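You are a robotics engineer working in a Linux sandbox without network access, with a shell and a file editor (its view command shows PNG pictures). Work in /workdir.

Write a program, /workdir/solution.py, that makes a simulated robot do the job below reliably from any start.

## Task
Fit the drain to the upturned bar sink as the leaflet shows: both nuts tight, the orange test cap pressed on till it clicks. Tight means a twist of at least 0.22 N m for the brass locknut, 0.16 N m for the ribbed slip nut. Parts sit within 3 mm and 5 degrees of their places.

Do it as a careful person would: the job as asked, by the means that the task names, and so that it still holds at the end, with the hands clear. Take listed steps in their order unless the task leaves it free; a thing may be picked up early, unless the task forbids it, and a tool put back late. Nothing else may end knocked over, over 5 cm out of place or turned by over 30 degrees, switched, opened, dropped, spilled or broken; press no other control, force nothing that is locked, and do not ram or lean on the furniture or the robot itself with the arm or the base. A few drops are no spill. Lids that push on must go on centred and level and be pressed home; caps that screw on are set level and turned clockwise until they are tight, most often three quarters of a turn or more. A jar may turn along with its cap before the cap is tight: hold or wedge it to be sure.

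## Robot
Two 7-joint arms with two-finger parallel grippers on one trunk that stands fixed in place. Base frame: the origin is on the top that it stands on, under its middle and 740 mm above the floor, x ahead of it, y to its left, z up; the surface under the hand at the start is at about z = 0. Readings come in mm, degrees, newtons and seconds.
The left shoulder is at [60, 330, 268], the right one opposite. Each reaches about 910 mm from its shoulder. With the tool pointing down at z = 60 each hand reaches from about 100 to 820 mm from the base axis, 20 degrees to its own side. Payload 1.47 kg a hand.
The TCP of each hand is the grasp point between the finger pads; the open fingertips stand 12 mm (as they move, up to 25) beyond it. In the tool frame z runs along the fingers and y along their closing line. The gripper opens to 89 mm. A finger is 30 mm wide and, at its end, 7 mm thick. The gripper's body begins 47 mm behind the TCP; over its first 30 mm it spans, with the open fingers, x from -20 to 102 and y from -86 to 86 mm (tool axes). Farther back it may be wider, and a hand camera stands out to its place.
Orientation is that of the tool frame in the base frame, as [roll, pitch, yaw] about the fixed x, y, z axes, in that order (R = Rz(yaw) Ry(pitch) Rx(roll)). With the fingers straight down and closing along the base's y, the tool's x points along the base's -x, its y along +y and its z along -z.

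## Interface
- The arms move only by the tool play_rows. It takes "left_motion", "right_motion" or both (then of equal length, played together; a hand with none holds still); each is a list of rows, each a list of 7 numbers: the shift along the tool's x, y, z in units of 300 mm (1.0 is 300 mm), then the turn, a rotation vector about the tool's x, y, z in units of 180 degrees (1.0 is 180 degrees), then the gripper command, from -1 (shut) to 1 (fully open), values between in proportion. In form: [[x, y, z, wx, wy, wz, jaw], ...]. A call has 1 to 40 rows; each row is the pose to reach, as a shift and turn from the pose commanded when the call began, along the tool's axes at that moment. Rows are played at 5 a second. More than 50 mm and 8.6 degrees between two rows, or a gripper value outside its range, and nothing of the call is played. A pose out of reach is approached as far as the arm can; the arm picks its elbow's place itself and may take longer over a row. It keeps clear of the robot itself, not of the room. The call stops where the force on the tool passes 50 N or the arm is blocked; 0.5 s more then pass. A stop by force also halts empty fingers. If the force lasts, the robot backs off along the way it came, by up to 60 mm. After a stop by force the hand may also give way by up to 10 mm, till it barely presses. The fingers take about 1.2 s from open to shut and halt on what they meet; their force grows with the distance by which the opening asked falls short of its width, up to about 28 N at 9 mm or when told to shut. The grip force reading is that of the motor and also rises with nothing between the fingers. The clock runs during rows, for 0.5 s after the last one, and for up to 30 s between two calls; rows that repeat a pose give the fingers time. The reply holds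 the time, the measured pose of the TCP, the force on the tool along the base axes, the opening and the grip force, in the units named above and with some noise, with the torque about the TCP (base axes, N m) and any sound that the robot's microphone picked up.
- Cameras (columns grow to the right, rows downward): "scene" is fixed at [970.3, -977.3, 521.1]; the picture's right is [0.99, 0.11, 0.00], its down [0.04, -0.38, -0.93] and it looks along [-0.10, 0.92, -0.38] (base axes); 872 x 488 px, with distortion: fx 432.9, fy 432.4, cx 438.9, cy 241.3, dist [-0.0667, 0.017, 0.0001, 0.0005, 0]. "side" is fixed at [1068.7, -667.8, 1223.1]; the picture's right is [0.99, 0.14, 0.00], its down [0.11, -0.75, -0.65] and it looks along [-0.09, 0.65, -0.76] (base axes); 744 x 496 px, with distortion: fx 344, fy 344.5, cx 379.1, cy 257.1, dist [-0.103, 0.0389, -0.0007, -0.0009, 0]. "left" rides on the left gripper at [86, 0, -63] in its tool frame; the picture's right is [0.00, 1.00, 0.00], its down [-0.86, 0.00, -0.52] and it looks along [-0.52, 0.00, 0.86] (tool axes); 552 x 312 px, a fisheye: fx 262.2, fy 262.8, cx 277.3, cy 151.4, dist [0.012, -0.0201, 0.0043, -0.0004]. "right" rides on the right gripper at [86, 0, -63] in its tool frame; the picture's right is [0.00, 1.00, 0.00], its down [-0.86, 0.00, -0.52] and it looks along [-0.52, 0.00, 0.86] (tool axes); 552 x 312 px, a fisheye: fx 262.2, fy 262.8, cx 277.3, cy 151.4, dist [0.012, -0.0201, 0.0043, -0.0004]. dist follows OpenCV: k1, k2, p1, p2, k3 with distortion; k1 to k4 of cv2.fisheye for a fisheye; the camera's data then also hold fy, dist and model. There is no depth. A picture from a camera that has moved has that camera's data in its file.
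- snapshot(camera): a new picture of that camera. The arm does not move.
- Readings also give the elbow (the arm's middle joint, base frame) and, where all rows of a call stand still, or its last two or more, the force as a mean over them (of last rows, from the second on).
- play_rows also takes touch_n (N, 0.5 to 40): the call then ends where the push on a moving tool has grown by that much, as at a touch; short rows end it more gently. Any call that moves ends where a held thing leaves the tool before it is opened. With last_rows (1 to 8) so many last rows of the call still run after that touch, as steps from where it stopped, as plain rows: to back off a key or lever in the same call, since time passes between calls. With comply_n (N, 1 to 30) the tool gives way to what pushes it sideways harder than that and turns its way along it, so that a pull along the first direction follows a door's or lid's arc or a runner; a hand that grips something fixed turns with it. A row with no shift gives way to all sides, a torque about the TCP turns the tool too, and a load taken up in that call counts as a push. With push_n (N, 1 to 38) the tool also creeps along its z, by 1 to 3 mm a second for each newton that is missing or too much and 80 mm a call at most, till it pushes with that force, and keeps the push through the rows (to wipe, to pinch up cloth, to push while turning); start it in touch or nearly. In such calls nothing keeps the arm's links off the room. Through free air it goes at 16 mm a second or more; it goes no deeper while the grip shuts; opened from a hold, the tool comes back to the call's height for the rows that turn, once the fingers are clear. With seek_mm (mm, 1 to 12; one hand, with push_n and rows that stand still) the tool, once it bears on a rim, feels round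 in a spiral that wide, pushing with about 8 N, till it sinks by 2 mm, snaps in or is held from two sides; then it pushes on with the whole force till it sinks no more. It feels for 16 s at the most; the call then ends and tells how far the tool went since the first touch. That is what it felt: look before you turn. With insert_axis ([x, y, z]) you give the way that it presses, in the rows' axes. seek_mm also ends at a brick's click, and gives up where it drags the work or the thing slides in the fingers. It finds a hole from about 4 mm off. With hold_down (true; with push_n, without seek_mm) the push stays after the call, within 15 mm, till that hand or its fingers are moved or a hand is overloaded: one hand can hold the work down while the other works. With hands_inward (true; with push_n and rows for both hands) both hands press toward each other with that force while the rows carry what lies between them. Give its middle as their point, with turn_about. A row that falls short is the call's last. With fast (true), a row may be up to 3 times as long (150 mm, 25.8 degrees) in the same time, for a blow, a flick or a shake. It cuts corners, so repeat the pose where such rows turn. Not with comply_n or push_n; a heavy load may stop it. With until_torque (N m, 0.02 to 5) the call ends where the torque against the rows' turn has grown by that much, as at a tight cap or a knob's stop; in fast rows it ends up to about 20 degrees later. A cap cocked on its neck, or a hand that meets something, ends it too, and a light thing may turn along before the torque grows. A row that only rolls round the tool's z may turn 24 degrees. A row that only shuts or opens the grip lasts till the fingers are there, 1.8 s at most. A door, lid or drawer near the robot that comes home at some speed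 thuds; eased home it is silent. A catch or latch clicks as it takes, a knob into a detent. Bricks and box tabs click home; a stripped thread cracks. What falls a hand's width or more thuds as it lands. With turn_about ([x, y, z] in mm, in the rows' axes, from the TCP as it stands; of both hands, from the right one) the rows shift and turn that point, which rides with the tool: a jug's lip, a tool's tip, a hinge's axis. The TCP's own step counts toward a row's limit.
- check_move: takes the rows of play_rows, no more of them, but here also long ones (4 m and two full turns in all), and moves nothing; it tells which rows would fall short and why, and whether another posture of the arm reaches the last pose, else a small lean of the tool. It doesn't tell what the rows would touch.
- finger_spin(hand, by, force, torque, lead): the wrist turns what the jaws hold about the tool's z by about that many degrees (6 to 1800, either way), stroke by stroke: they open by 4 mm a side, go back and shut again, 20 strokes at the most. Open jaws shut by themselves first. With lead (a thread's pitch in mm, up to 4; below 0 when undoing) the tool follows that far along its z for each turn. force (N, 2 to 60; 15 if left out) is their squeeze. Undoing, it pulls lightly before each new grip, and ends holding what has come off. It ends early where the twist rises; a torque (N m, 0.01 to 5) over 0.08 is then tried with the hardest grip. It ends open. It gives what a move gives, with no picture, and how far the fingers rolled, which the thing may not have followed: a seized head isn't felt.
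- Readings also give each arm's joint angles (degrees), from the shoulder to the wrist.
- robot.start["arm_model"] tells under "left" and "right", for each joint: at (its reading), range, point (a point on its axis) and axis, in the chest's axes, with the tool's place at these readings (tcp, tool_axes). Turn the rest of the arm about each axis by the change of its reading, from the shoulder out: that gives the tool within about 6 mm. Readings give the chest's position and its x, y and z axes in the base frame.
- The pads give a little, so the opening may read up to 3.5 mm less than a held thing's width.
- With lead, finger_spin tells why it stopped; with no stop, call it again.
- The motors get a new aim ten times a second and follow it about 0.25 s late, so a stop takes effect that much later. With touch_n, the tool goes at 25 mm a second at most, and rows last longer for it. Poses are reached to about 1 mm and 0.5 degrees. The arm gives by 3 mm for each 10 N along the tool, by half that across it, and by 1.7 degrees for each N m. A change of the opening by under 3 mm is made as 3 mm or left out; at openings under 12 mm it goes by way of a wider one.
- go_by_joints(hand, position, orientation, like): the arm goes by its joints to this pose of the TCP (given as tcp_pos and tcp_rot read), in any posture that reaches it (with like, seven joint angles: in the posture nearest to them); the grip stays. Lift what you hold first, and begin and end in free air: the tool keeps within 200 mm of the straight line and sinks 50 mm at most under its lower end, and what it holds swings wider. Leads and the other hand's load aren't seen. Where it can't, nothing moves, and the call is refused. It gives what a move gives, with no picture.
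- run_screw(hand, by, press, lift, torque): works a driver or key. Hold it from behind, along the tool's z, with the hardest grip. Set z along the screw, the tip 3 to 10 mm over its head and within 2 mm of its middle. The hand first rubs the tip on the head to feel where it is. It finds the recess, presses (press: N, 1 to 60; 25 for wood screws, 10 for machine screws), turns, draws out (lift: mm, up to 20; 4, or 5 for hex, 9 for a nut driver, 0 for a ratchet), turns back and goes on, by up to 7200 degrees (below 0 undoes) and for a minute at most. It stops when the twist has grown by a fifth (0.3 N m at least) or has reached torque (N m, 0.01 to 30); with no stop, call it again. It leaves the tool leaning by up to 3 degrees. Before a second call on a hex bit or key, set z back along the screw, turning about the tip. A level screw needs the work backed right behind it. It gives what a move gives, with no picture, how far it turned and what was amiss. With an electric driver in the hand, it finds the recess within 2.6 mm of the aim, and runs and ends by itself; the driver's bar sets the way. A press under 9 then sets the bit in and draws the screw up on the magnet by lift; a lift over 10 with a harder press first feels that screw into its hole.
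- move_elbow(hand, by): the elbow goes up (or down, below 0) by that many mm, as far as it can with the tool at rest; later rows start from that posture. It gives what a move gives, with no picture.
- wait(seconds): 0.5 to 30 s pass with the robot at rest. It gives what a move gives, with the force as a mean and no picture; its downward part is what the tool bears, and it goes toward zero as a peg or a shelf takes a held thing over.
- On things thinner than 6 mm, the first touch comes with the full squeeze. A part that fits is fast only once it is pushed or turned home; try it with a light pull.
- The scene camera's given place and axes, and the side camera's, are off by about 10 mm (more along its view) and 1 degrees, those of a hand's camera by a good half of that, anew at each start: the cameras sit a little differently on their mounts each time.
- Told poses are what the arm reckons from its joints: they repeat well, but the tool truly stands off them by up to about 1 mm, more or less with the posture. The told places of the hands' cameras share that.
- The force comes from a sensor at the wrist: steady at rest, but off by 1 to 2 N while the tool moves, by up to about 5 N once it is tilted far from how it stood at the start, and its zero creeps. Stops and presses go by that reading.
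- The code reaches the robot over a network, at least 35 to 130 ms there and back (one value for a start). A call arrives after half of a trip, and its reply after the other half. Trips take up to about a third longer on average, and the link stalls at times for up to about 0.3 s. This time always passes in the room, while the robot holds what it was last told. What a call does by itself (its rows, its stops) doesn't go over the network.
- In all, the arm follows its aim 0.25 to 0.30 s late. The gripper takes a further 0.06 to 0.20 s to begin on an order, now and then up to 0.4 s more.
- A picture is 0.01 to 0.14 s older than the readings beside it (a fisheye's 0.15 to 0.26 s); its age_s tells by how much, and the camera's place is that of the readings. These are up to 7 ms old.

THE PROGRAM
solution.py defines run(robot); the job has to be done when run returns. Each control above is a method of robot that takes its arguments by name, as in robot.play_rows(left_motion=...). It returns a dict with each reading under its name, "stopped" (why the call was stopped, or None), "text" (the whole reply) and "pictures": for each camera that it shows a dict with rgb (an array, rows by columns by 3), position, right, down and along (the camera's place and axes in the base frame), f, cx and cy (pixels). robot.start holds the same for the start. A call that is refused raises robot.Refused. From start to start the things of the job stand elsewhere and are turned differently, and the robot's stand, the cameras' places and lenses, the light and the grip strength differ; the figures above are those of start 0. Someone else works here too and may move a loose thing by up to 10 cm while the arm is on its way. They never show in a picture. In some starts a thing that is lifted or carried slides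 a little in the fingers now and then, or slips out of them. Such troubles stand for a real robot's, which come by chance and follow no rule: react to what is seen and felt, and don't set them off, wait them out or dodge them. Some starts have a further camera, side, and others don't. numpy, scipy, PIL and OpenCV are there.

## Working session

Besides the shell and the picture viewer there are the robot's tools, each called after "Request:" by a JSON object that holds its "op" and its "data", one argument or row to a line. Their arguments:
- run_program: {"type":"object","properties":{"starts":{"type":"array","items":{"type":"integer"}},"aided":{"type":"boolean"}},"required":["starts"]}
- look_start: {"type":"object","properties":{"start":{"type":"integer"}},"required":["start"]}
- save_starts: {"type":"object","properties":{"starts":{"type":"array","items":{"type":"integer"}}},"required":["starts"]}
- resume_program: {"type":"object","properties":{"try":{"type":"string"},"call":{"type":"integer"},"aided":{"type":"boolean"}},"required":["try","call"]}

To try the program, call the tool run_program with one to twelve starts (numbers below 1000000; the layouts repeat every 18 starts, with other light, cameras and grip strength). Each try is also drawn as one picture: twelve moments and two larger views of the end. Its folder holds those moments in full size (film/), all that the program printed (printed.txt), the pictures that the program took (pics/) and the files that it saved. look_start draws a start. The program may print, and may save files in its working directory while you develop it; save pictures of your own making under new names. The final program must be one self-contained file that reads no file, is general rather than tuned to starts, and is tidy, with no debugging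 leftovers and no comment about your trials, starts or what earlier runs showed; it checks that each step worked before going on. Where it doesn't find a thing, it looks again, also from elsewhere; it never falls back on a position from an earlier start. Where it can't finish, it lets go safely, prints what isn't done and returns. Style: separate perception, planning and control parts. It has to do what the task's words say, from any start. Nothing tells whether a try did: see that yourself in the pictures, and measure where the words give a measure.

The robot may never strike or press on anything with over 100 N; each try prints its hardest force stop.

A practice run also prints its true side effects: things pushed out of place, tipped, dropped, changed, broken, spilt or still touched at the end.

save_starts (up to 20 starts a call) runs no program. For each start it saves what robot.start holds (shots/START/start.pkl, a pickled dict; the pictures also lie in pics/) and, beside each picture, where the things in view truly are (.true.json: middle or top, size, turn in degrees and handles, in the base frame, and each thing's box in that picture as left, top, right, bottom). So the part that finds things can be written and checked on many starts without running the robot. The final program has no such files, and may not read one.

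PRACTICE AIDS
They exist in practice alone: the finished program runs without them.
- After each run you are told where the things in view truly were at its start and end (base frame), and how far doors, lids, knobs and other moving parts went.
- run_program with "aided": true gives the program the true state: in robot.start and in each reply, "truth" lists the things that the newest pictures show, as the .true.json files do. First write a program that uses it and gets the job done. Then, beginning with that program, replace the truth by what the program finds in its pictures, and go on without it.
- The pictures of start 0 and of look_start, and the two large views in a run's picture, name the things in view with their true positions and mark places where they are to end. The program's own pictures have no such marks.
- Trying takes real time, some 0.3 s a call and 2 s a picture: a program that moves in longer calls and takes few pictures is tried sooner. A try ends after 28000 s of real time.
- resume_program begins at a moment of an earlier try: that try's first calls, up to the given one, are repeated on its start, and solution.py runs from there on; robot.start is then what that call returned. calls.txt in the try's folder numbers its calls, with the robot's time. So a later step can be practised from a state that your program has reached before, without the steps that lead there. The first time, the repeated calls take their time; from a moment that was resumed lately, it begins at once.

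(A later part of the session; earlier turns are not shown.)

```bash
cd /workdir; cat src/j_fitter.py
```

```text
@dataclass
class Grasp:
    part: Part
    arm: Arm
    held: Pose    # the part in the tool frame
    origin: Pose  # where the part lay
    width: float
    failed_yaws: list = field(default_factory=list)


class Fitter:
    """The handwork: taking, placing, screwing down and pressing on."""
    MOST_TURNS, HARDEST_PRESS = 5.0, 44.0

    def __init__(self, mover, scout):
        self.mover, self.scout, self.cell = mover, scout, mover.cell
        self.grasp = None
        self.failed_grasps, self.placing_costs, self.last_seen = [], {}, {}
        self.tamp_angles = itertools.cycle((0, 0, 90, 45))

    def take(self, part, for_spigot=True):
        """Pick a part up, as a rule in such a way that it can go on the spigot."""
        cell, views, part = self.cell, [], self.as_it_lies(part)

        def surcharge(arm, option):
            return self.placing_cost(arm, part, cell.loose[part].within(option.poses[-1])) if for_spigot else 0.0

        self.last_seen[part] = cell.loose[part].centre
        across = bearing(cell.bench.axes[:, 0]) if self.on_rails(part) else None
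        arm = self.go_to_part(part, across, surcharge)
        for _ in range(6):
            self.scout.look_closer(arm, part, views)
            part = self.as_it_lies(part)
            across = rail_bearing(views[0], cell.loose[part]) - 90 if self.on_rails(part) else None
            option = self.nearby_grasp(arm, part, across, surcharge)
            if option is None:
                arm, views = self.go_to_part(part, across, surcharge), []
                continue
            was_near = np.linalg.norm(option.poses[1].centre - arm.tool.centre) < 8
            arm.grip(part.width + PRE_OPEN)
            arm.settle(option.poses[1])
            if was_near:
                return self.close_on(arm, part, option)
        raise Setback(f"the {part.name} is not seen in the same place twice")

    def on_rails(self, part):
        return part in RINGS and abs(part.shape.lowest(self.cell.loose[part]) - RAIL_TOP) < 5

    def lies_flat(self, part):
        return self.cell.loose[part].tilt < 8 and not self.on_rails(part)

    def as_it_lies(self, part):
        """The part with the grip that suits it: flat on a top, the thin friction ring can be had only by its wall."""
        if part != FRICTION_RING:
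            return part
        return FRICTION_RING_BY_WALL if self.lies_flat(part) else FRICTION_RING

    def placing_cost(self, arm, part, held):
        """How awkward it is for the arm to bring the part to the spigot, held like that; endless where it cannot."""
        if held.tilt < (180 - WASHER_LEAN if part is WASHER else 95):
            return np.inf
        key = arm.name, part, part.offset, round(bearing(held.axis[[0, 2]]) / 6)
        if key not in self.placing_costs:
            self.placing_costs[key] = max(self.mover.planner.least_cost(place_options(self.cell, part, held), [arm]) - 10, 0)
        return self.placing_costs[key]

    def can_place(self):
        return self.placing_cost(self.grasp.arm, self.grasp.part, self.grasp.held) < np.inf

    def go_to_part(self, part, across, surcharge):
        if part is TAILPIECE and self.cell.loose[part].tilt > 120:
            raise Setback(f"the {part.name} stands on its head")
        arm = self.mover.start(grasp_options(self.cell, part, across, self.failed_grasps), self.mover.arms, surcharge=surcharge).arm
        arm.grip(part.width + PRE_OPEN)
        return arm

    def nearby_grasp(self, arm, part, across, surcharge):
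        """The best grasp that a short straight move leads to, or None."""
        options, tool = grasp_options(self.cell, part, across, self.failed_grasps), arm.tool
        turns = [np.linalg.norm(turn_between(tool.axes, option.poses[1].axes)) for option in options]
        near = [Plan(option.cost + 0.8 * angle, arm, arm.posture, option) for option, angle in zip(options, turns)
                if angle < 35 and np.linalg.norm(np.cross(option.poses[1].centre - tool.centre, tool.axis)) < 45]
        clear = (plan for plan in sorted(near, key=lambda plan: plan.cost) if self.mover.is_clear(arm, plan.option.poses[1:]))
        return next((plan.option for plan in surcharged(clear, surcharge)), None)

    def close_on(self, arm, part, option):
        """Go down round the part, grip it, lift it and see that it has come along."""
        pose, above, goal = self.cell.loose[part], arm.aim, option.poses[2]
        self.failed_grasps.append(goal)
        if arm.feel(goal.within(option.poses[1]).carried_by(above), step=3.0, force=4.0):
            arm.move(arm.aim.drawn_back(0.5))
            if (goal.centre - arm.tool.centre) @ goal.axis > option.scope + 1.0:
                arm.move(above)
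                raise Setback(f"a finger met something beside the {part.name}")
        if part.offset and self.lies_flat(part):
            arm.grip(part.width + 6)
            arm.feel(arm.aim.raised(-4.0), force=2.5)  # a thin ring needs the fingertips right on the top that it lies on
        held = pose.within(arm.tool)
        self.shut_on(arm, part)
        if part.offset and self.on_rails(part):
            held = self.take_deeper(arm, part, held)
        self.failed_grasps.pop()
        self.grasp = Grasp(part, arm, Pose(vec(held.centre[0], -part.offset, held.centre[2]), held.axes), held.carried_by(arm.tool), arm.opening)
        del self.cell.loose[part]
        on_stack = gap_xy(pose.centre, self.cell.sink.centre) < 12
        arm.move(arm.aim.raised(max(25, on_stack * (self.cell.stack_top() + 10 - part.shape.lowest(pose)))), step=8.0)
        self.mover.move_clear(arm, [arm.aim.drawn_back(50), arm.aim.raised(30)])
        self.check_held(self.mover.look(arm))

    @staticmethod
    def shut_on(arm, part):
        arm.grip(0.0)
        if abs(arm.opening - part.width) > (6.0 if part.offset else 3.5):
            arm.grip(part.width + PRE_OPEN)
            arm.move(arm.aim.drawn_back(50))
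            raise Setback(f"the fingers did not close on the {part.name}")

    def take_deeper(self, arm, part, held):
        """Draw a ring that is held by its wall aside till the inner finger clears the rail, and take it lower down."""
        height = arm.tool.centre[2]
        arm.shift(14.0 * arm.tool.axes[:, 1] + 0.5 * UP, step=4.0)
        arm.grip(part.width + 6)
        arm.feel(arm.aim.raised(-6.0))
        self.shut_on(arm, part)
        return held.carried_by(arm.tool).raised(height - arm.tool.centre[2]).within(arm.tool)

    def sweep(self, options, dip=0.0):
        """Set the shut fingers down, draw them along and lift them off; returns the arm and the way they went."""
        plan = self.mover.start(options, self.mover.arms)
        arm, (above, near, down, away) = plan.arm, plan.option.poses
        arm.grip(0.0)
        arm.settle(near)
        arm.feel(down.within(near).carried_by(arm.aim))
        arm.feel(Pose(at_height(away.centre, arm.aim.centre[2] - dip), away.axes), step=3.0, force=10.0)
        arm.move(arm.aim.raised(60))
        return arm, unit(away.centre - down.centre)

    def drag_out(self, part):
        """Draw a part away from the bowl's wall with a corner of the shut fingers."""
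        pose, (_, way) = self.cell.loose[part], self.sweep(drag_options(self.cell, part), dip=0.4)
        self.cell.loose[part] = Pose(pose.centre + DRAG * way, pose.axes)

    def shove(self, part):
        """Push a ring that lies off the middle on the spigot's top till it drops over it."""
        arm, _ = self.sweep(shove_options(self.cell, part))
        arm.grip(75.0)
        self.scout.inspect(self.mover.look(arm), part, part.rest)

    def check_grip(self):
        """Feel that the part is still between the fingers. One that has gone is looked for below the hand first."""
        grasp = self.grasp
        if grasp and grasp.arm.opening < max(grasp.width - 6, 0.4 * grasp.width):
            self.grasp, self.last_seen[grasp.part] = None, grasp.arm.tool.centre
            self.cell.let_go.add(grasp.part)
            raise Setback(f"the {grasp.part.name} is not in the hand")

    def check_held(self, view):
        """See how the part now sits between the fingers."""
        self.check_grip()
        sighting = sight_held(self.grasp.part, view, self.grasp.held)
        if sighting.score > self.scout.HELD:
            self.grasp.held = sighting.pose.within(view.tool)

    def lay_ready(self):
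        """Lay the held part down again, so placed and turned that it can be taken for the spigot."""
        grasp = self.grasp

        def unless_handy(arm, option):
            cell = replace(self.cell, loose={**self.cell.loose, grasp.part: grasp.held.carried_by(option.poses[-1])})
            options = [option for option in grasp_options(cell, grasp.part) if option.cost < 8]
            return 0.0 if self.mover.planner.least_cost(options, self.mover.arms) < 30 else np.inf

        self.set_down(lay_down_options(self.cell, grasp.part, grasp.held, grasp.origin), unless_handy)

    def hand_over(self):
        """Pass a part that lay the wrong way up to the other hand, which takes it from the right end."""
        mover, grasp = self.mover, self.grasp
        part, giver, taker = grasp.part, grasp.arm, mover.planner.other(grasp.arm)

        def takeovers(tool):
            return takeover_options(part, grasp.held.carried_by(tool), tool)

        def taking_cost(_, option):
            return mover.planner.least_cost(takeovers(option.poses[0]), [taker])

        def placing_cost(arm, option):
            return self.placing_cost(arm, part, grasp.held.carried_by(giver.tool).within(option.poses[1]))

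        mover.park(taker)
        mover.start(offer_options(self.cell, grasp.held, np.sign(taker.kin.shoulder[1])), [giver], surcharge=taking_cost)
        self.check_held(mover.look(giver))
        far, near = mover.start(takeovers(giver.tool), [taker], surcharge=placing_cost, staying=giver).option.poses
        taker.grip(part.width + PRE_OPEN)
        taker.settle(near)
        if taker.feel(taker.aim.drawn_back(-HANDOVER_GAP), step=3.0, force=5.0):
            taker.move(far)
            raise Setback(f"the hands met in passing the {part.name}")
        self.shut_on(taker, part)
        held = grasp.held.carried_by(giver.tool).within(taker.tool)
        self.release(giver)
        self.grasp = Grasp(part, taker, Pose(held.centre * vec(1, 0, 1), held.axes), Pose(grasp.origin.centre), taker.opening)
        giver.move(giver.aim.drawn_back(2 * HANDOVER_GAP))
        self.check_held(mover.look(taker))

    def put_back(self):
        """Set the held part down where it was taken, or else near there."""
        grasp = self.grasp
        tool = grasp.held.carrier(grasp.origin)
        back = Option(0.0, [tool.raised(25).drawn_back(70), tool.raised(25), tool])
        self.set_down([back] + lay_down_options(self.cell, grasp.part, grasp.held, grasp.origin))

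    def set_down(self, options, surcharge=None):
        grasp, arm = self.grasp, self.grasp.arm
        above, near, down = self.mover.start(options, [arm], surcharge=surcharge).option.poses
        arm.move(near)
        arm.feel(down.raised(-4))
        self.cell.loose[grasp.part] = grasp.held.carried_by(arm.tool)
        self.release(arm)
        arm.move(arm.aim.drawn_back(70))

    def release(self, arm):
        arm.grip(self.grasp.part.width + PRE_OPEN)
        self.cell.let_go.add(self.grasp.part)
        self.grasp = None

    def place(self):
        """Lower the held part onto the stack, let it go there and see how it rests."""
        cell, grasp = self.cell, self.grasp
        part, arm = grasp.part, grasp.arm
        self.mover.start(place_options(cell, part, grasp.held, grasp.failed_yaws), [arm])
        target, yaw = self.find_target(self.mover.look(arm)), bearing(arm.tool.axes[:, 1]) + 90
        grasp.failed_yaws.append(yaw)
        for probes in probe_groups(part):
            over, near, down = lowering(cell, part, grasp.held, target, yaw)
            if not self.mover.is_clear(arm, [over, near, down]):
                raise NoWay(f"the {part.name} cannot be lowered as it is held")
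            arm.move(over)
            arm.settle(near)
            if self.lower(arm, down.within(near).carried_by(arm.aim), probes):
                break
            arm.move(over)
            self.check_held(self.mover.look(arm))
        else:
            raise Setback(f"the {part.name} did not go on")
        cell.fitted[part] = grasp.held.carried_by(arm.tool)
        self.last_seen[part] = cell.sink.centre
        self.release(arm)
        back = max(cell.stack_top() + 75 - arm.aim.centre[2], 40)
        self.mover.move_clear(arm, [arm.aim.drawn_back(back), arm.aim.raised(back)])
        self.scout.inspect(self.mover.look(arm), part, part.rest)

    def find_target(self, view):
        """The middle of the stack's top, from a view past the held part."""
        cell, grasp = self.cell, self.grasp
        self.check_held(view)
        hiding = [(grasp.part.shape, grasp.held.carried_by(view.tool))]
        self.scout.check_stack(view, hiding)
        if TAILPIECE not in cell.fitted:
            return cell.sink.centre
        hiding += [(shape, pose) for shape, pose in cell.stack() if shape is not TAILPIECE.shape]
        tube = fit(TAILPIECE.shape, cell.fitted[TAILPIECE], [view], (1.5, 1.5, 0.1, 1, 1, 0.1), hiding)
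        return tube.place(vec(0, 0, TAILPIECE.shape.high))

    def lower(self, arm, goal, probes):
        """Feel the part down; where it bears on a rim, try again a little to the side."""
        part, held = self.grasp.part, self.grasp.held
        for offset in probes:
            aside = Pose(goal.centre + turn(UP, bearing(goal.axes[:, 1]) + 90) @ offset, goal.axes)
            arm.move(Pose(at_height(aside.centre, arm.aim.centre[2]), goal.axes))
            arm.feel(aside)
            on_tips = part is WASHER and arm.tool.place(fingertip(part.width) * UP)[2] < SPIGOT_TOP + 2.2
            if on_tips or held.carried_by(arm.tool).centre[2] < part.release[1]:
                return True
            arm.move(arm.aim.raised(6.0 if part is SLIP_NUT else 3.0))
        return False

    def tamp(self, part):
        """Push a ring that is hung up on the spigot down with the fingertips."""
        plan = self.mover.start(tamp_options(self.cell, part, next(self.tamp_angles)), self.mover.arms)
        arm, (above, near, *stages) = plan.arm, plan.option.poses
        arm.grip(TAMPS[0][0])
        arm.settle(near)
        aim = arm.aim
        for (opening, _), down in zip(TAMPS, stages):
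            arm.grip(opening)
            arm.feel(down.within(near).carried_by(aim), step=2.5, force=8.0)
            arm.move(arm.aim.raised(2.0))
        arm.move(above)
        arm.grip(75.0)
        self.scout.inspect(self.mover.look(arm), part, part.rest)

    def screw_down(self, part):
        """Turn a nut that rests on its thread stroke by stroke until it is tight; whether it is then seen on its seat."""
        thread, nut = THREADS[part], at_height(self.cell.sink.centre, self.cell.fitted[part].centre[2])
        plan = self.mover.start_right_handed(wrench_options(part, Pose(nut, self.cell.fitted[part].axes)))
        arm, (far, near, first), stroke = plan.arm, plan.option.poses[:3], plan.option.scope
        arm.grip(part.width + 11)
        self.scout.check_stack(self.mover.look(arm))
        nut = at_height(self.cell.sink.centre, nut[2])
        wrench = Wrench(arm, part, nut, bearing(first.axes[:, 1]) + 90)
        arm.settle(wrench.pose().drawn_back(55))
        if not wrench.engage():
            arm.move(near)
            raise Setback(f"the fingers did not get round the {part.name}")
        if nut[2] < part.rest - 4:
            wrench.set_on_thread()
        tight = False
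        while not tight and wrench.turned < 360 * self.MOST_TURNS:
            tight = wrench.stroke(stroke)
            self.cell.fitted[part] = Pose(wrench.nut, turn(UP, wrench.yaw - wrench.angle + 22.5))
            wrench.go_back()
        arm.move(wrench.pose().drawn_back(55))
        view = self.mover.look(arm)
        arm.move(far)
        self.scout.inspect(view, part, part.seat)
        return tight and self.cell.is_seated(part)

    def press_cap(self, snaps_before):
        """Press the cap home with the shut fingertips, harder and harder until it is heard to snap."""
        top = self.cell.fitted[CAP].place(vec(0, 0, CAP.shape.high))
        plan = self.mover.start(press_options(top), self.mover.arms)
        arm, (high, near, deep) = plan.arm, plan.option.poses
        arm.grip(0.0)
        arm.settle(near)
        idle = arm.force[2]
        arm.feel(near.raised(-12))
        for _ in range(14):
            push = arm.force[2] - idle
            if push > self.HARDEST_PRESS or (self.snaps() > snaps_before and push > 15):
                break
            if arm.play([arm.aim.raised(-2.0)] * 2):
                break
        arm.move(high)
        arm.grip(60.0)
        self.scout.inspect(self.mover.look(arm), CAP, CAP.seat)
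        return self.cell.is_seated(CAP) and self.snaps() > snaps_before

    def free_arms(self):
        return [arm for arm in self.mover.arms if not self.grasp or arm is not self.grasp.arm]

    def snaps(self):
        return sum(arm.snaps for arm in self.mover.arms)


class Wrench:
    """A hand used as a wrench on a nut. `angle` counts clockwise from where a stroke begins."""
    LAST_PACE, CREEP, SNUG = 6.0, 1.5, 0.15

    def __init__(self, arm, part, nut, yaw):
        self.arm, self.part, self.thread = arm, part, THREADS[part]
        self.nut, self.yaw, self.angle, self.turned = nut, yaw, 0.0, 0.0
        self.idle = 0.0

    def pose(self, angle=0.0, sunk=0.0):
        return wrench_pose(self.part, self.nut - sunk * UP, self.yaw - angle)

    def engage(self):
        self.arm.feel(self.pose(), step=3.0, force=5.0)
        return np.linalg.norm(self.arm.tool.centre - self.pose().centre) < 4

    def grip(self):
        self.idle = self.arm.twist_about(self.nut)
        self.arm.grip(0.0)
        if abs(self.arm.opening - self.part.width) > 5:
            self.let_go()
            raise Setback(f"the fingers did not close on the {self.part.name}")

    def let_go(self):
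        self.arm.grip(self.part.width + 11)

    def set_on_thread(self):
        """Lift a nut that has dropped past its thread and set it on the start; one that is on the thread stays."""
        self.grip()
        height = self.arm.tool.centre[2]
        self.arm.feel(self.pose().raised(self.part.rest + 3 - self.nut[2]))
        self.arm.feel(self.pose())
        self.nut = self.nut + UP * (self.arm.tool.centre[2] - height)
        self.let_go()
        self.arm.move(self.pose())

    def sinking(self, degrees):
        return min(self.thread.pitch * degrees / 360, self.nut[2] - self.part.seat)

    def stroke(self, end):
        """Turn the nut through a stroke and let go of it; whether it has proved tight."""
        self.grip()
        while self.angle < end - self.CREEP and self.turn_to(end):
            self.grip_anew()
            if self.tighten(end + STROKE_RESERVE) and self.twist_released() > self.thread.enough:
                return True
            self.grip_anew()
        self.let_go()
        return False

    def grip_anew(self):
        self.let_go()
        self.arm.move(self.pose(self.angle))
        self.grip()

    def twist_released(self):
        """Let go; the twist that thereby falls away is the nut's own, whatever the sensor's zero has done."""
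        gripped = self.steady_twist()
        self.let_go()
        return gripped - self.steady_twist()

    def steady_twist(self):
        twists = []
        for _ in range(3):
            self.arm.rest()
            twists.append(self.twist())
        return np.mean(twists)

    def turn_to(self, end):
        """Turn the nut on, following its thread; whether it became snug before the end."""
        start = self.angle
        nearly_home = self.nut[2] - self.sinking(end - start) < self.part.seat + 1.5
        angles = np.linspace(start, end, int((end - start) / (self.LAST_PACE if nearly_home else self.thread.pace)) + 2)[1:]
        stopped = self.arm.play([self.pose(angle, self.sinking(angle - start)) for angle in angles], until_torque=self.SNUG)
        self.advance(wrap(self.yaw - 90 - bearing(self.arm.tool.axes[:, 1]) - (start + end) / 2) + (start + end) / 2 if stopped else end)
        return stopped is not None

    def advance(self, angle):
        self.nut = self.nut - UP * self.sinking(angle - self.angle)
        self.turned, self.angle = self.turned + angle - self.angle, angle

    def twist(self):
        return self.arm.twist_about(self.nut) - self.idle

    def tighten(self, end):
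        """Creep on, leaning on the nut so that the sink stays put; whether the twist wanted was reached and kept."""
        firm_steps = slack_steps = 0
        while self.angle < end - self.CREEP and slack_steps < 7:
            self.arm.play([self.pose(self.angle + self.CREEP, 2.5)])
            self.advance(self.angle + self.CREEP)
            twist = self.twist()
            if twist > self.thread.enough:
                self.arm.rest()
                twist = min(twist, self.twist())
            firm_steps += twist > self.thread.enough
            slack_steps += twist < self.SNUG
            if twist > self.thread.twist or firm_steps == 4:
                return True
        return False

    def go_back(self):
        """Turn the open hand back to the stroke's start, or to the first of the nut's flats after it."""
        start = self.angle % 45 if self.part.shape.flats else 0.0
        angles = np.linspace(self.angle, start, int((self.angle - start) / (1.25 * self.thread.pace)) + 2)
        if self.arm.play([self.pose(angle) for angle in angles]):
            raise Setback(f"the open hand caught on the {self.part.name}")
        self.angle = start
```

```bash
cd /workdir; cat src/b_parts.py
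```

```text
class Shape:
    """A solid of revolution. The profile (radius, height) runs anticlockwise; `flats` makes the outside a polygon."""
    CELL = 0.2

    def __init__(self, profile, flats=0):
        self.profile, self.flats = np.array(profile, float), flats
        self.radius = self.profile[:, 0].max()
        self.low, self.high = self.profile[:, 1].min(), self.profile[:, 1].max()
        along = unit(np.roll(self.profile, -1, axis=0) - self.profile)
        self.normals = np.column_stack([along[:, 1], -along[:, 0]])
        self.section = np.zeros((int((self.high - self.low) / self.CELL) + 3, int(self.radius / self.CELL) + 3), np.uint8)
        cv2.fillPoly(self.section, [np.round((self.profile - (0, self.low)) / self.CELL + (0, 1)).astype(np.int32)], 1)
        self.section = ndimage.binary_erosion(self.section)

    def contains(self, points):
        column = np.hypot(points[..., 0], points[..., 1]) / self.CELL + 0.5
        row = (points[..., 2] - self.low) / self.CELL + 1.5
        rows, columns = self.section.shape
        return self.section[np.clip(row, 0, rows - 1).astype(int), np.minimum(column, columns - 1).astype(int)]

    def hides(self, points, eye):
        """Whether the solid stands between each point and the eye, all in its own frame."""
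        ray = unit(eye - points)
        middle = vec(0, 0, (self.low + self.high) / 2)
        reach = np.hypot(self.radius, (self.high - self.low) / 2)
        depths = np.sum((middle - points) * ray, axis=1)[:, None] + np.arange(-reach, reach, 0.9)
        return np.any(self.contains(points[:, None] + ray[:, None] * depths[..., None]) & (depths > 0.6), axis=1)

    def lowest(self, pose):
        return pose.centre[2] + np.min(self.profile[:, 1] * pose.axis[2] - self.profile[:, 0] * np.hypot(*pose.axis[:2]))

    def bounds(self, pose):
        half = vec(self.radius, self.radius, (self.high - self.low) / 2)
        return Block(pose.place(vec(0, 0, (self.high + self.low) / 2)), half, pose.axes, cylinder=True)

    def ring(self, radius, height, angles):
        """Points round the axis and the level directions that the surface faces there."""
        facing = angles
        if self.flats and radius == self.radius:
            pitch = 2 * np.pi / self.flats
            facing = (np.floor(angles / pitch) + 0.5) * pitch
            radius = radius / np.cos(angles - facing)
        points = np.column_stack([radius * np.cos(angles), radius * np.sin(angles), np.full(len(angles), height)])
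        return points, np.column_stack([np.cos(facing), np.sin(facing), np.zeros(len(angles))])

    def depth_in(self, pose, blocks):
        """How deep the solid would reach into the blocks."""
        rims = np.vstack([self.ring(radius, height, np.radians(np.arange(0, 360, 15)))[0] for radius, height in self.profile])
        return max(0.0, *(-block.distance(pose.place(rims)).min() for block in blocks))

    def edges(self, eye):
        """Edges seen from the eye: points, tangents, and the outward direction where they end the silhouette."""
        found = []
        angles = np.radians(np.arange(3.75, 360, 7.5))
        for i, (radius, height) in enumerate(self.profile):
            if radius > 0:
                points, out = self.ring(radius, height, angles)
                before, after = (out * n[0] + UP * n[1] for n in self.normals[[i - 1, i]])
                seen = [np.sum((eye - points) * n, axis=1) > 0 for n in (before, after)]
                outward = (before + after) * (seen[0] != seen[1])[:, None]
                found.append([a[seen[0] | seen[1]] for a in (points, np.cross(UP, out), outward)])
            next_radius, next_height = self.profile[(i + 1) % len(self.profile)]
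            distance = np.hypot(eye[0], eye[1])
            if not self.flats and radius == next_radius and next_height - height > 4 and distance > 1.2 * radius:
                grazing = np.arctan2(eye[1], eye[0]) + np.arccos(radius / distance) * vec(-1, 1)
                for level in np.arange(height + 1.5, next_height - 1, 2.0):
                    points, out = self.ring(radius, level, grazing)
                    found.append([points, np.tile(UP, (2, 1)), out])
        points, tangents, outward = (np.vstack(column) for column in zip(*found))
        seen = ~self.hides(points, eye)
        return points[seen], tangents[seen], outward[seen]

    def surface(self, eye):
        """Points spread over the outer faces that the eye sees."""
        found = []
        angles = np.radians(np.arange(7.5, 360, 15))
        for a, b, normal in zip(self.profile, np.roll(self.profile, -1, axis=0), self.normals):
            count = int(np.linalg.norm(b - a) / 8) + 1
            if normal[0] > -0.5 and np.linalg.norm(b - a) > 1.9:
                for t in (np.arange(count) + 0.5) / count:
                    points, out = self.ring(*(a + (b - a) * t), angles)
                    found.append(points[np.sum(unit(eye - points) * (out * normal[0] + UP * normal[1]), axis=1) > 0.3])
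        points = np.vstack(found)
        return points[~self.hides(points, eye)]


@dataclass
class Pose:
    """Where a part is: its middle, and its axes as columns (the third points up once it is fitted)."""
    centre: np.ndarray
    axes: np.ndarray = field(default_factory=lambda: np.eye(3))

    @property
    def axis(self):
        return self.axes[:, 2]

    @property
    def tilt(self):
        return float(np.degrees(np.arccos(np.clip(self.axis[2], -1, 1))))

    def place(self, points):
        return points @ self.axes.T + self.centre

    def local(self, points):
        return (points - self.centre) @ self.axes

    def nudged(self, change, axes=np.eye(3)):
        """Shifted by the first three numbers and turned by the last three (degrees), both along the given axes."""
        return Pose(self.centre + axes @ change[:3], turn(axes @ change[3:6]) @ self.axes)

    def raised(self, height):
        return Pose(self.centre + height * UP, self.axes)

    def drawn_back(self, distance):
        return Pose(self.centre - distance * self.axis, self.axes)

    def reversed(self):
        """Turned end for end about the upright."""
        return Pose(self.centre, turn(UP, 180) @ self.axes)

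    def turned_over(self):
        return Pose(self.centre, self.axes * vec(1, -1, -1))

    def tilted_to(self, tilt):
        return Pose(self.centre, turn(heading(bearing(self.axis) + 90), tilt - self.tilt) @ self.axes)

    def within(self, frame):
        return Pose(frame.local(self.centre), frame.axes.T @ self.axes)

    def carried_by(self, frame):
        return Pose(frame.place(self.centre), frame.axes @ self.axes)

    def carrier(self, pose):
        """The frame that carries this pose to the given one."""
        return Pose(np.zeros(3)).within(self).carried_by(pose)


class Assembly:
    """Shapes that move as one, each with its pose in the assembly's frame."""

    def __init__(self, members):
        self.members = members

    def edges(self, eye):
        found = []
        for shape, pose in self.members:
            points, tangents, outward = shape.edges(pose.local(eye))
            points = pose.place(points)
            hidden = [other.hides(at.local(points), at.local(eye)) for other, at in self.members if other is not shape]
            seen = ~np.any([np.zeros(len(points)), *hidden], axis=0)
            found.append((points[seen], tangents[seen] @ pose.axes.T, outward[seen] @ pose.axes.T))
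        return tuple(np.vstack(column) for column in zip(*found))


@dataclass
class Block:
    """An obstacle: a box, or an upright cylinder in that box, whose faces are pushed out by `radius`."""
    centre: np.ndarray
    half: np.ndarray
    axes: np.ndarray = field(default_factory=lambda: np.eye(3))
    radius: float = 0.0
    cylinder: bool = False

    @staticmethod
    def capsule(a, b, radius):
        a, b = np.asarray(a, float), np.asarray(b, float)
        return Block((a + b) / 2, vec(0, 0, np.linalg.norm(b - a) / 2), frame_on(unit(b - a)), radius)

    def distance(self, points):
        local = np.abs((points - self.centre) @ self.axes)
        if self.cylinder:
            local[..., :2] = np.linalg.norm(local[..., :2], axis=-1, keepdims=True) * vec(1, 0)
        d = local - self.half
        return np.linalg.norm(np.maximum(d, 0.0), axis=-1) + np.minimum(d.max(axis=-1), 0.0) - self.radius

    def hides(self, points, eye):
        """Whether the line from the eye to each point passes through the block's bounding box."""
        start, rays, half = (eye - self.centre) @ self.axes, (points - eye) @ self.axes + 1e-9, self.half + self.radius
        near, far = (-np.sign(rays) * half - start) / rays, (np.sign(rays) * half - start) / rays
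        return np.maximum(near.max(axis=-1), 0.0) < np.minimum(far.min(axis=-1), 1.0)


class Sheet:
    """A flat convex polygon, its corners anticlockwise from above, with points spread along its border."""

    def __init__(self, corners, spacing):
        corners = np.array(corners, float)
        sides = list(zip(corners, np.roll(corners, -1, axis=0)))
        shares = [(np.arange(n) + 0.5) / n for n in (int(np.linalg.norm(b - a) / spacing) + 1 for a, b in sides)]
        self.points = np.vstack([a + (b - a) * t[:, None] for (a, b), t in zip(sides, shares)])
        self.tangents = np.vstack([np.tile(unit(b - a), (len(t), 1)) for (a, b), t in zip(sides, shares)])
        self.outward = np.cross(self.tangents, unit(np.cross(corners[1] - corners[0], corners[2] - corners[1])))

    def edges(self, eye):
        return self.points, self.tangents, self.outward


def fingertip(opening):
    """How far the fingertips stand beyond the TCP: they swing on 55 mm links."""
    return np.sqrt(55.0 ** 2 - (opening / 2 - 9.0) ** 2) - 30.0


def finger_balls(opening):
    """Centres (tool frame) and radii of spheres that fill the fingers and their links."""
    tip, balls = fingertip(opening), []
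    for side, x in itertools.product((-1, 1), (-11, -4, 4, 11)):
        balls += [(x, side * (opening / 2 + r), tip - back, r) for back, r in ((3.5, 3.5), (9, 4), (15, 4.5), (22, 5), (30, 6), (40, 7))]
        balls += [(x / 2, side * (opening / 2 + out), tip - back, 12) for out, back in ((14, 50), (20, 64))]
    balls = np.array(balls)
    return balls[:, :3], balls[:, 3]


def ring_shape(inner, outer, height, flats=0):
    return Shape([(inner, -height / 2), (outer, -height / 2), (outer, height / 2), (inner, height / 2)], flats)


@dataclass(eq=False)
class Part:
    name: str
    shape: Shape
    colour: str
    width: float          # across the fingers
    overlap: tuple        # how far the fingertips reach past the band: wanted, and at least
    release: tuple        # heights of its middle between which it may be let go on the spigot
    rest: float           # height of its middle once it has been let go there
    seat: float           # height of its middle once it is fitted
    band: float = 0.0     # where the pads hold it, above its middle
    offset: float = 0.0   # of the fingers from its axis, where it is taken by its wall
    flat: tuple = (0, 180)  # tilts at which it lies on a flat top
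    play: float = 0.75    # how far off the middle it still goes on

    def __eq__(self, other):
        return isinstance(other, Part) and self.name == other.name

    def __hash__(self):
        return hash(self.name)

    def flattened(self, pose):
        """The nearest pose in which it can lie on a flat top."""
        return pose.tilted_to(min(self.flat, key=lambda tilt: abs(tilt - pose.tilt)))


@dataclass
class Thread:
    """How a nut is screwed down."""
    twist: float    # N m that it is tightened to; well over what the job asks, since the reading is noisy
    enough: float   # N m that will do where the fingers slip or the sink turns along before that
    lean: float     # of the tool, to keep the palm off what stands above the nut
    overlap: float  # how far the fingertips reach past the nut's middle
    strokes: tuple  # degrees that one stroke may turn, the best first
    pace: float     # degrees a row
    pitch: float = 2.15


LEAFLET_HALF, LEAFLET_HEIGHT, LEAFLET_BACK, LEAFLET_FRONT = 210.0, 265.0, -53.0, 96.0
LEAFLET = Sheet([(LEAFLET_FRONT, -LEAFLET_HALF, 0), (LEAFLET_FRONT, LEAFLET_HALF, 0),
                 (LEAFLET_BACK, LEAFLET_HALF, LEAFLET_HEIGHT), (LEAFLET_BACK, -LEAFLET_HALF, LEAFLET_HEIGHT)], 14)
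BENCH_DEPTH, BENCH_WIDTH = 795.0, 1215.0
BENCH = Sheet([(0, 0, 0), (-BENCH_DEPTH, 0, 0), (-BENCH_DEPTH, -BENCH_WIDTH, 0), (0, -BENCH_WIDTH, 0)], 30)
SINK_RIM = Sheet([(135, -120, 2), (135, 120, 2), (120, 135, 2), (-120, 135, 2), (-135, 120, 2), (-135, -120, 2),
                  (-120, -135, 2), (120, -135, 2)], 22)
SPIGOT = Shape([(15.15, -43.7), (22.9, -40), (22.9, -24.3), (19.2, -20.3), (19.2, -11.9), (19.65, -11.9), (19.65, 0), (15.15, 0)])
SPIGOT_TOP, BOWL_TOP, BOWL_HALF, RIM_HALF = 140.0, 100.0, 115.0, 135.0
GASKET = Part("rubber gasket", ring_shape(23.6, 29.8, 4), "black", 11, (6.0, -1.0), (139, 152), 102, 102, offset=24.2, play=1.4)
FRICTION_RING = Part("friction ring", ring_shape(23.5, 29.8, 2), "red", 60, (7.0, -1.0), (111, 124), 105, 105)
FRICTION_RING_BY_WALL = replace(FRICTION_RING, width=11, overlap=(6.0, -1.0), release=(139, 152), offset=24.2, play=1.4)
LOCKNUT = Part("locknut", ring_shape(23.05, 28.5, 10.8, flats=8), "brass", 57, (6.5, 0.0), (117, 124), 120.5, 111.5)
WASHER = Part("tailpiece washer", Shape([
    (10.8, -6.25), (13.7, -6.25), (13.7, -1.2), (19, -1.2), (19, 1.2), (13.7, 1.2), (13.7, 4.6), (12.3, 6.25), (10.8, 6.25)]),
    "white", 38, (2.7, 0.5), (139, 145), 141.25, 141.25, play=1.2)
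TAILPIECE = Part("tailpiece", Shape([(14.5, -37.5), (18.9, -37.5), (18.9, -36.5), (15.75, -36.5), (15.75, 37.5), (14.5, 37.5)]),
                 "brass", 32, (14.0, -2.0), (177.5, 182.5), 180, 180, band=20, flat=(0, 92.4, 180), play=1.4)
SLIP_NUT = Part("slip nut", Shape([(22.2, -9.1), (23.7, -9.1), (23.7, 8.5), (16.45, 8.5), (16.45, 5.6), (22.2, 5.6)]),
                "white", 50, (5.5, -1.0), (150, 200), 149, 140)
CAP = Part("test cap", Shape([(16.5, -9.7), (19.75, -9.7), (19.75, 8.3), (18, 10.3), (0, 10.3), (0, 7.5), (16.5, 7.5)]),
           "orange", 39, (6.0, -2.0), (210, 217), 213, 212)
PARTS = [GASKET, FRICTION_RING, LOCKNUT, WASHER, TAILPIECE, SLIP_NUT, CAP]
THREADS = {LOCKNUT: Thread(0.42, 0.28, 0, 3.0, (270, 180, 90), 18), SLIP_NUT: Thread(0.34, 0.215, -38, 8.0, (120, 90, 60), 6)}
RINGS, CUPS = PARTS[:3], PARTS[5:]  # a cup is open at one end, and has to be the right way up
RAIL_TOP, BOARD_TOP = 21.0, 9.0
LEVELS = (0.0, BOARD_TOP, RAIL_TOP, BOWL_TOP)
BOARD_HALF, PEGS, PEG_HALF = vec(85, 95, BOARD_TOP), (vec(-40, -48, 0), vec(40, 48, 0)), vec(15, 15, 29)
BOARD = Sheet([BOARD_HALF * (x, y, 1) for x, y in ((1, -1), (1, 1), (-1, 1), (-1, -1))], 10)
```

```bash
cd /workdir; cat src/i_scout.py; cat src/c_y_close.py
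```

```text
class Scout:
    """Takes the hand cameras to where they see things, and keeps the cell up to date."""
    OVERVIEWS = (((400, 0, 0), 90), ((480, -20, 0), 0), ((480, -150, 0), 45), ((480, 100, 0), 30))
    SPIGOT_VIEWS = ((300, 0, 24), (190, -70, 0), (190, 20, 0), (190, 110, 12))
    SEARCH_SPOTS = ((0, 330), (0, -300), (-130, 430), (130, 430), (130, 200), (-130, 220), (130, -200), (-130, -200), (130, 0), (-130, 0))
    SEEN, HELD, ON_STACK = 1.0, 1.0, 1.15  # least scores of a part that is loose, in the hand, on the spigot
    SPIGOT_SEEN, STACK_SEEN, BOARD_SEEN, SINK_SEEN, LEAFLET_SEEN = 0.38, 0.3, 0.5, 0.3, 0.25

    def __init__(self, mover):
        self.mover, self.cell = mover, mover.cell
        self.sink_lost = False

    def view_of(self, arms, target, distance, yaw, lean, freedom=30, opening=0.0):
        arm = self.mover.start(view_options(target, distance, yaw, lean, freedom), arms).arm
        arm.grip(opening)
        return self.mover.look(arm)

    def survey(self):
        """Find sink, leaflet, bench and parts with the right hand, which is free from the start."""
        cell, right, views = self.cell, self.mover.right, []
        cell.sink = cell.leaflet = cell.bench = None
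        for target, yaw in self.OVERVIEWS:
            views.append(self.view_of([right], vec(*target), 640, yaw, 31, 15))
            if len(views) > 1:
                (sink, sink_score), (leaflet, leaflet_score) = find_sink(views, vec(450, 0, 0)), find_leaflet(views)
                if sink_score > self.SINK_SEEN and leaflet_score > self.LEAFLET_SEEN:
                    break
        else:
            raise Setback("the sink and the leaflet were not both found")
        cell.sink, cell.leaflet = sink, leaflet
        close = self.calibrate(right, views)
        cell.leaflet = fit(LEAFLET, find_leaflet(views)[0], views + close, LEVEL_SLACK)
        cell.bench = find_bench(views + close, cell.leaflet)
        self.spot_board(views + close[:1])
        self.spot_parts(views[-1])
        self.spot_parts(close[0])

    def calibrate(self, arm, earlier=()):
        """Find how the camera sits on its hand from views of the bare spigot; returns those views."""
        side, views = -np.sign(arm.kin.shoulder[1]), []
        for distance, yaw, lean in self.SPIGOT_VIEWS:
            views.append(self.view_of([arm], self.cell.sink.centre, distance, side * yaw, lean, 60))
        mount, sink = calibrate([*earlier, *views], self.cell.sink)
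        if agreement(SPIGOT, sink, views) < self.SPIGOT_SEEN:
            raise Setback("the spigot was not found")
        arm.mount, arm.wood, self.cell.sink = mount, views[0].wood, sink
        return views

    def calibrate_left(self):
        self.spot_parts(self.calibrate(self.mover.left)[0])

    def find_sink_again(self, arms):
        cell = self.cell
        views = [self.view_of(arms, at_height(cell.sink.centre, 0), 560, yaw, 24, 180) for yaw in (0, 90)]
        sink, score = find_sink(views, cell.sink.centre)
        if score < self.SINK_SEEN:
            raise Setback("the sink was not found")
        turned = wrap(bearing(sink.axes[:, 0]) - bearing(cell.sink.axes[:, 0]), 90)
        cell.move_sink(Pose(sink.centre, turn(UP, turned) @ cell.sink.axes))
        self.check_stack(self.view_of(arms, cell.sink.centre, 230, 0, 0, 180))

    def spot_board(self, views):
        """Find the board with the pegs, on the sink's left; the one on its right holds the rings."""
        cell = self.cell
        pose, score = find_board(views, cell.sink.centre + cell.bench.axes @ vec(0, 330, 0))
        on_the_left = (pose.centre - cell.sink.centre) @ cell.bench.axes[:, 1] > 0
        if score > self.BOARD_SEEN and on_the_left and cell.rim(0).distance(pose.centre) > 50:
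            cell.board = pose

    def spot_parts(self, view):
        """Note the parts that the view shows among those whose place is not known."""
        wanted = [part for part in PARTS if part not in self.cell.loose and part not in self.cell.fitted]
        self.note_loose([(sighting, part) for part in wanted for sighting in sight_loose(part, view, self.cell)])

    def note_loose(self, found):
        """Take over the clear ones among pairs of sighting and part; each spot holds one part."""
        for sighting, part in sorted(found, key=lambda pair: -pair[0].score):
            free = all(gap_xy(sighting.pose.centre, pose.centre) > 30 for pose in self.cell.loose.values())
            if sighting.score > self.SEEN and free and part not in self.cell.loose:
                self.cell.loose[part] = sighting.pose

    def search(self, part, last_seen):
        """Look for a part where it was last seen, and then all over the sink and the bench."""
        cell = self.cell
        if last_seen is not None and gap_xy(last_seen, cell.sink.centre) < 80:
            self.note_fitted(self.sight_fitted(self.side_view(part.rest), part, part.rest), part, part.rest)
        spots = [at_height(cell.sink.centre, 0) + cell.bench.axes @ vec(x, y, 0) for x, y in self.SEARCH_SPOTS]
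        if last_seen is not None:
            spots = [at_height(last_seen, 0)] + sorted(spots, key=lambda spot: gap_xy(spot, last_seen))
        for spot in spots:
            if part not in cell.loose and part not in cell.fitted:
                with suppress(NoWay):
                    self.search_view(part, self.view_of(self.mover.arms, spot, 400, 0, 24, 180))
        if part not in cell.loose and part not in cell.fitted:
            raise Setback(f"the {part.name} was not found")

    def search_view(self, part, view):
        self.spot_board([view])
        self.spot_parts(view)
        if part not in self.cell.loose:
            found = sight_loose(part, view, self.cell, any_way=True) + sight_on_sink(part, view, self.cell)
            self.note_loose([(sighting, part) for sighting in found])

    def examine(self, part):
        """Correct the pose of a loose part from close views of two of its sides."""
        views = []
        for yaw in (0, 90):
            options = view_options(self.cell.loose[part].centre, 210, yaw, 12, 180)
            self.look_closer(self.mover.start(options, self.mover.arms).arm, part, views)

    def look_closer(self, arm, part, views):
        """Add a view of a loose part, and correct its pose. Views from before it was moved are dropped."""
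        cell, view = self.cell, self.mover.look(arm)
        before = cell.loose.pop(part)
        sighting = sight_again(part, view, before, cell)
        if sighting.score < self.SEEN:
            self.spot_parts(view)
            raise Setback(f"the {part.name} is no longer where it was")
        views[:] = [*views, view] if gap_xy(sighting.pose.centre, before.centre) < 5 else [view]
        cell.loose[part] = pose = refine(part, sighting.pose, views, cell)
        if any(block.distance(pose.centre) < 60 for block in cell.board_blocks()):
            cell.board = fit(BOARD, cell.board, views, (1, 1, 0.01, 0.01, 0.01, 0.3), [(part.shape, pose)])

    def check_stack(self, view, others=()):
        """Correct the sink's place from a view of the stack."""
        sighting = sight_stack(view, self.cell, others)
        self.sink_lost = sighting.score < self.STACK_SEEN
        if self.sink_lost:
            raise Setback("the sink is no longer where it was")
        self.cell.move_sink(sighting.pose)

    def inspect(self, view, part, height):
        """Note how the part sits on the spigot. What does not look right is looked at again from the side."""
        first = self.sight_fitted(view, part, height)
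        if not self.note_fitted(first, part, height):
            second = self.sight_fitted(self.side_view(height), part, height)
            self.note_fitted(second if second.score > first.score - 0.1 else first, part, height)
        if part not in self.cell.fitted:
            raise Setback(f"the {part.name} is not seen on the spigot")

    def side_view(self, height):
        for arm in self.mover.arms:
            self.mover.withdraw(arm)
        return self.view_of(self.mover.arms, at_height(self.cell.sink.centre, height), 240, 0, -20, 180, opening=75.0)

    def sight_fitted(self, view, part, height):
        """Look for the part on the spigot, where it is expected at that height."""
        self.cell.centre_on_stack(part, height)
        self.check_stack(view)
        return sight_on_stack(part, view, self.cell, self.cell.fitted[part])

    def note_fitted(self, sighting, part, height):
        """Take over a sighting on the spigot; whether it shows the part resting well at that height."""
        cell = self.cell
        cell.fitted[part] = sighting.pose
        if sighting.score < self.ON_STACK:
            del cell.fitted[part]
        elif cell.rests_well(part) and abs(sighting.pose.centre[2] - height) < 2.8:
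            cell.centre_on_stack(part, height)
            return True
        return False


def rail_bearing(view, ring):
    """The way the rails run under a ring: that of the stripes seen through its hole."""
    points = ring.centre + disc(19.0, 0.7)
    points = points[view.shows(points)]
    light = sample(view.tones, view.project(points))[:, 2]

    def striping(angle):
        bins = np.round((points - ring.centre) @ heading(angle + 90) + 20).astype(int)
        return np.sum(np.bincount(bins, light - light.mean()) ** 2 / np.maximum(np.bincount(bins), 1))

    return max(range(180), key=striping)


def likeness(shape, pose, view, colours, others=()):
    """A sighting scored by how much of the shape shows its colour, plus the agreement of its edges."""
    surface = pose.place(shape.surface(pose.local(view.frame.centre)))
    surface = surface[unobstructed(surface, view, others)]
    outline = Outline(shape, pose, view, others)
    if len(surface) < 3 or len(outline.points) < 9:
        return Sighting(pose, 0.0)
    return Sighting(pose, float(sample(colours, view.project(surface)).mean()) + outline.agreement())


def best_fit(part, view, starts, slack, axes=np.eye(3), others=()):
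    """The best fit from several starts, each a pose and a handicap for how unlikely it is."""
    colours = colour_map(view, part.colour, view.wood)

    def fitted(start, reaches):
        pose = fit(part.shape, start[0], [view], slack, others, axes, reaches=reaches)
        sighting = likeness(part.shape, pose, view, colours, others)
        return sighting.score - start[1], sighting, start

    rough = sorted((fitted(start, (4, 2.5)) for start in starts[1:]), key=lambda found: -found[0])
    starts = starts[:1] + [start for _, _, start in rough[:4]]
    return max((fitted(start, (4, 3, 2, 1.5, 1.5)) for start in starts), key=lambda found: found[0])[1]


def sight_held(part, view, held):
    """The part between the fingers. It may have slid along the pads or swung, and a ring may droop."""
    pose, closing = held.carried_by(view.tool), view.tool.axes[:, 1]
    sideways = unit(np.cross(UP, closing))
    axes = np.column_stack([sideways, closing, np.cross(sideways, closing)])
    slides = [(x, z, 0, 0) for x in (0, -2, 2, -4, 4, -7, 7, -11, 11) for z in (0, -3, 3, -6, 6, 10)]
    slides += [(x, z, 0, angle) for x, z in ((0, 0), (0, 5), (-9, 4), (9, 4)) for angle in (-20, -10, 10, 20)]
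    slides += [(x, 6, droop, angle) for x in (0, -10, 10) for droop in (-12, 12) for angle in (0, -15, 15) if part.offset]
    starts = [(pose.nudged(vec(x, 0, z, droop, angle, 0), axes), min(0.04 * abs(x), 0.2) + 0.008 * abs(z) + 0.005 * np.hypot(droop, angle))
              for x, z, droop, angle in slides]
    return best_fit(part, view, starts, (1.5 if part is TAILPIECE else 0.3, 0.7, 1.5, 1.0 if part.offset else 0.3, 3, 0.3), axes)


def sight_stack(view, cell, others=()):
    """The sink's place from the spigot and all that is on it, and how well the picture bears it out."""
    stack = Assembly([(shape, pose.within(cell.sink)) for shape, pose in cell.stack()])
    starts = [cell.sink, slide_onto(stack, cell.sink, view, 12, others)]
    poses = [fit(stack, pose, [view], (3, 3, 0.01, 0.01, 0.01, 0.01), others, reaches=(3, 2, 1.5)) for pose in starts]
    outlines = [Outline(stack, pose, view, others) for pose in poses]
    found = [Sighting(pose, outline.agreement() if len(outline.points) > 30 else 0.0) for pose, outline in zip(poses, outlines)]
    return found[0] if found[0].score > found[1].score - 0.03 else found[1]


def sight_on_stack(part, view, cell, expected):
    """The part on the spigot: where it is expected, or hung up higher, level or aslant."""
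    others = [(shape, pose) for shape, pose in cell.stack() if shape is not part.shape]
    play, handicap = (0.2, 0.2) if part is SLIP_NUT else (0.6, 0.08)
    to_top = SPIGOT_TOP - expected.centre[2]
    slants = ((0, 9.5, 18), (5, to_top - 9, 36), (7, to_top - 3, 20), (8, to_top + 2, 0)) if part in RINGS else ((0, 4, 13),)
    hung = [expected.raised(height) for height in (4, 8, 14, -5, -9)]
    hung += [expected.nudged(np.concatenate([off * heading(angle - 90) + rise * UP, tilt * heading(angle)]))
             for off, rise, tilt in slants for angle in range(0, 360, 30)]
    starts = [(expected, 0.0)] + [(pose, handicap) for pose in hung]
    return best_fit(part, view, starts, (play, play, 1.5, 1.5, 1.5, 5), others=others)


def rest_on(shape, pose, level, views, tilt_slack):
    """The best fit among the poses that rest on a level."""
    for reaches in ((3, 2), (2, 1.5)):
        ray = pose.centre - views[-1].frame.centre
        pose = Pose(pose.centre - (shape.lowest(pose) - level) * ray / ray[2], pose.axes)
        pose = fit(shape, pose, views, (3, 3, 0.1, tilt_slack, tilt_slack, 5), reaches=reaches)
    return pose


def refine(part, pose, views, cell):
    """The pose of a loose part from close views. It most likely lies flat on one of the levels, or else leans on one."""
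    shape = part.shape
    free = fit(shape, pose, views, (5, 5, 3, 5, 5, 10))
    flat, beyond = part.flattened(free), cell.beyond_board(free.centre)
    found, starts = [(free, 0.1)], [(flat, 0.05, 0.0), (free, 2.0, 0.05)]
    overhangs = 3 < np.linalg.norm(beyond) < shape.radius
    if overhangs:
        starts.append((Pose(flat.centre, turn(heading(bearing(beyond) + 90), 14) @ flat.axes), 2.0, 0.03))
    for start, tilt_slack, handicap in starts:
        levels = [level for level in LEVELS if abs(level - shape.lowest(start)) < 10]
        found += [(rest_on(shape, start, level, views, tilt_slack), handicap + 0.1 * (overhangs and level == BOARD_TOP)) for level in levels]
    scores = [agreement(shape, at, views) - handicap - 0.2 * ramp(shape.depth_in(at, cell.tops()), 1.5, 5.0) for at, handicap in found]
    return found[np.argmax(scores)][0]


def either_way_up(part, pose, view):
    """The pose of a cup, turned over if the view asks for that: at its open end it is darker inside the rim than on it."""
    shape, eye = part.shape, pose.local(view.frame.centre)
    end, rim = shape.high if eye[2] > 0 else shape.low, shape.profile[:2, 0].mean()
    if abs(unit(eye - end * UP)[2]) < 0.3:
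        return pose
    circles = [pose.place(shape.ring(radius, end, np.radians(np.arange(0, 360, 10)))[0]) for radius in (rim - 5.5, rim)]
    inside, on_rim = (np.median(sample(view.tones, view.project(circle))[:, 2]) for circle in circles)
    return pose if (inside < on_rim - 0.17) == (eye[2] < 0) else pose.turned_over()


def sight_again(part, view, expected, cell):
    """A loose part in a close view, looked for near where it is expected."""
    on_steel = cell.rim(300).distance(expected.centre) < 10
    colours = steel_map(view, part) if on_steel else colour_map(view, part.colour, view.wood)
    step = np.linalg.norm(expected.centre - view.frame.centre) / view.focal[0] * 1.5
    guesses = [expected, expected.reversed()] if 60 < expected.tilt < 120 else [expected]
    guesses += [best_move(part.shape, pose, view, colours, disc(24, step)).pose for pose in guesses]
    levels = [level for level in LEVELS if abs(level - part.shape.lowest(expected)) < 14]
    if levels:
        any_way = (expected.tilt > 40 or part in cell.let_go) and part is not TAILPIECE
        guesses.append(sight_at(part, view, colours, view.project(guesses[-1].centre), levels, any_way).pose)
    either_way = part in CUPS and (part in cell.let_go or expected.tilt > 40)
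    guesses += [pose.turned_over() for pose in guesses if either_way]
    found = [judge(part.shape, refine(part, pose, [view], cell), view, colours) for pose in guesses]
    best = max(found, key=lambda sighting: sighting.score)
    return Sighting(either_way_up(part, best.pose, view), best.score) if either_way else best
```

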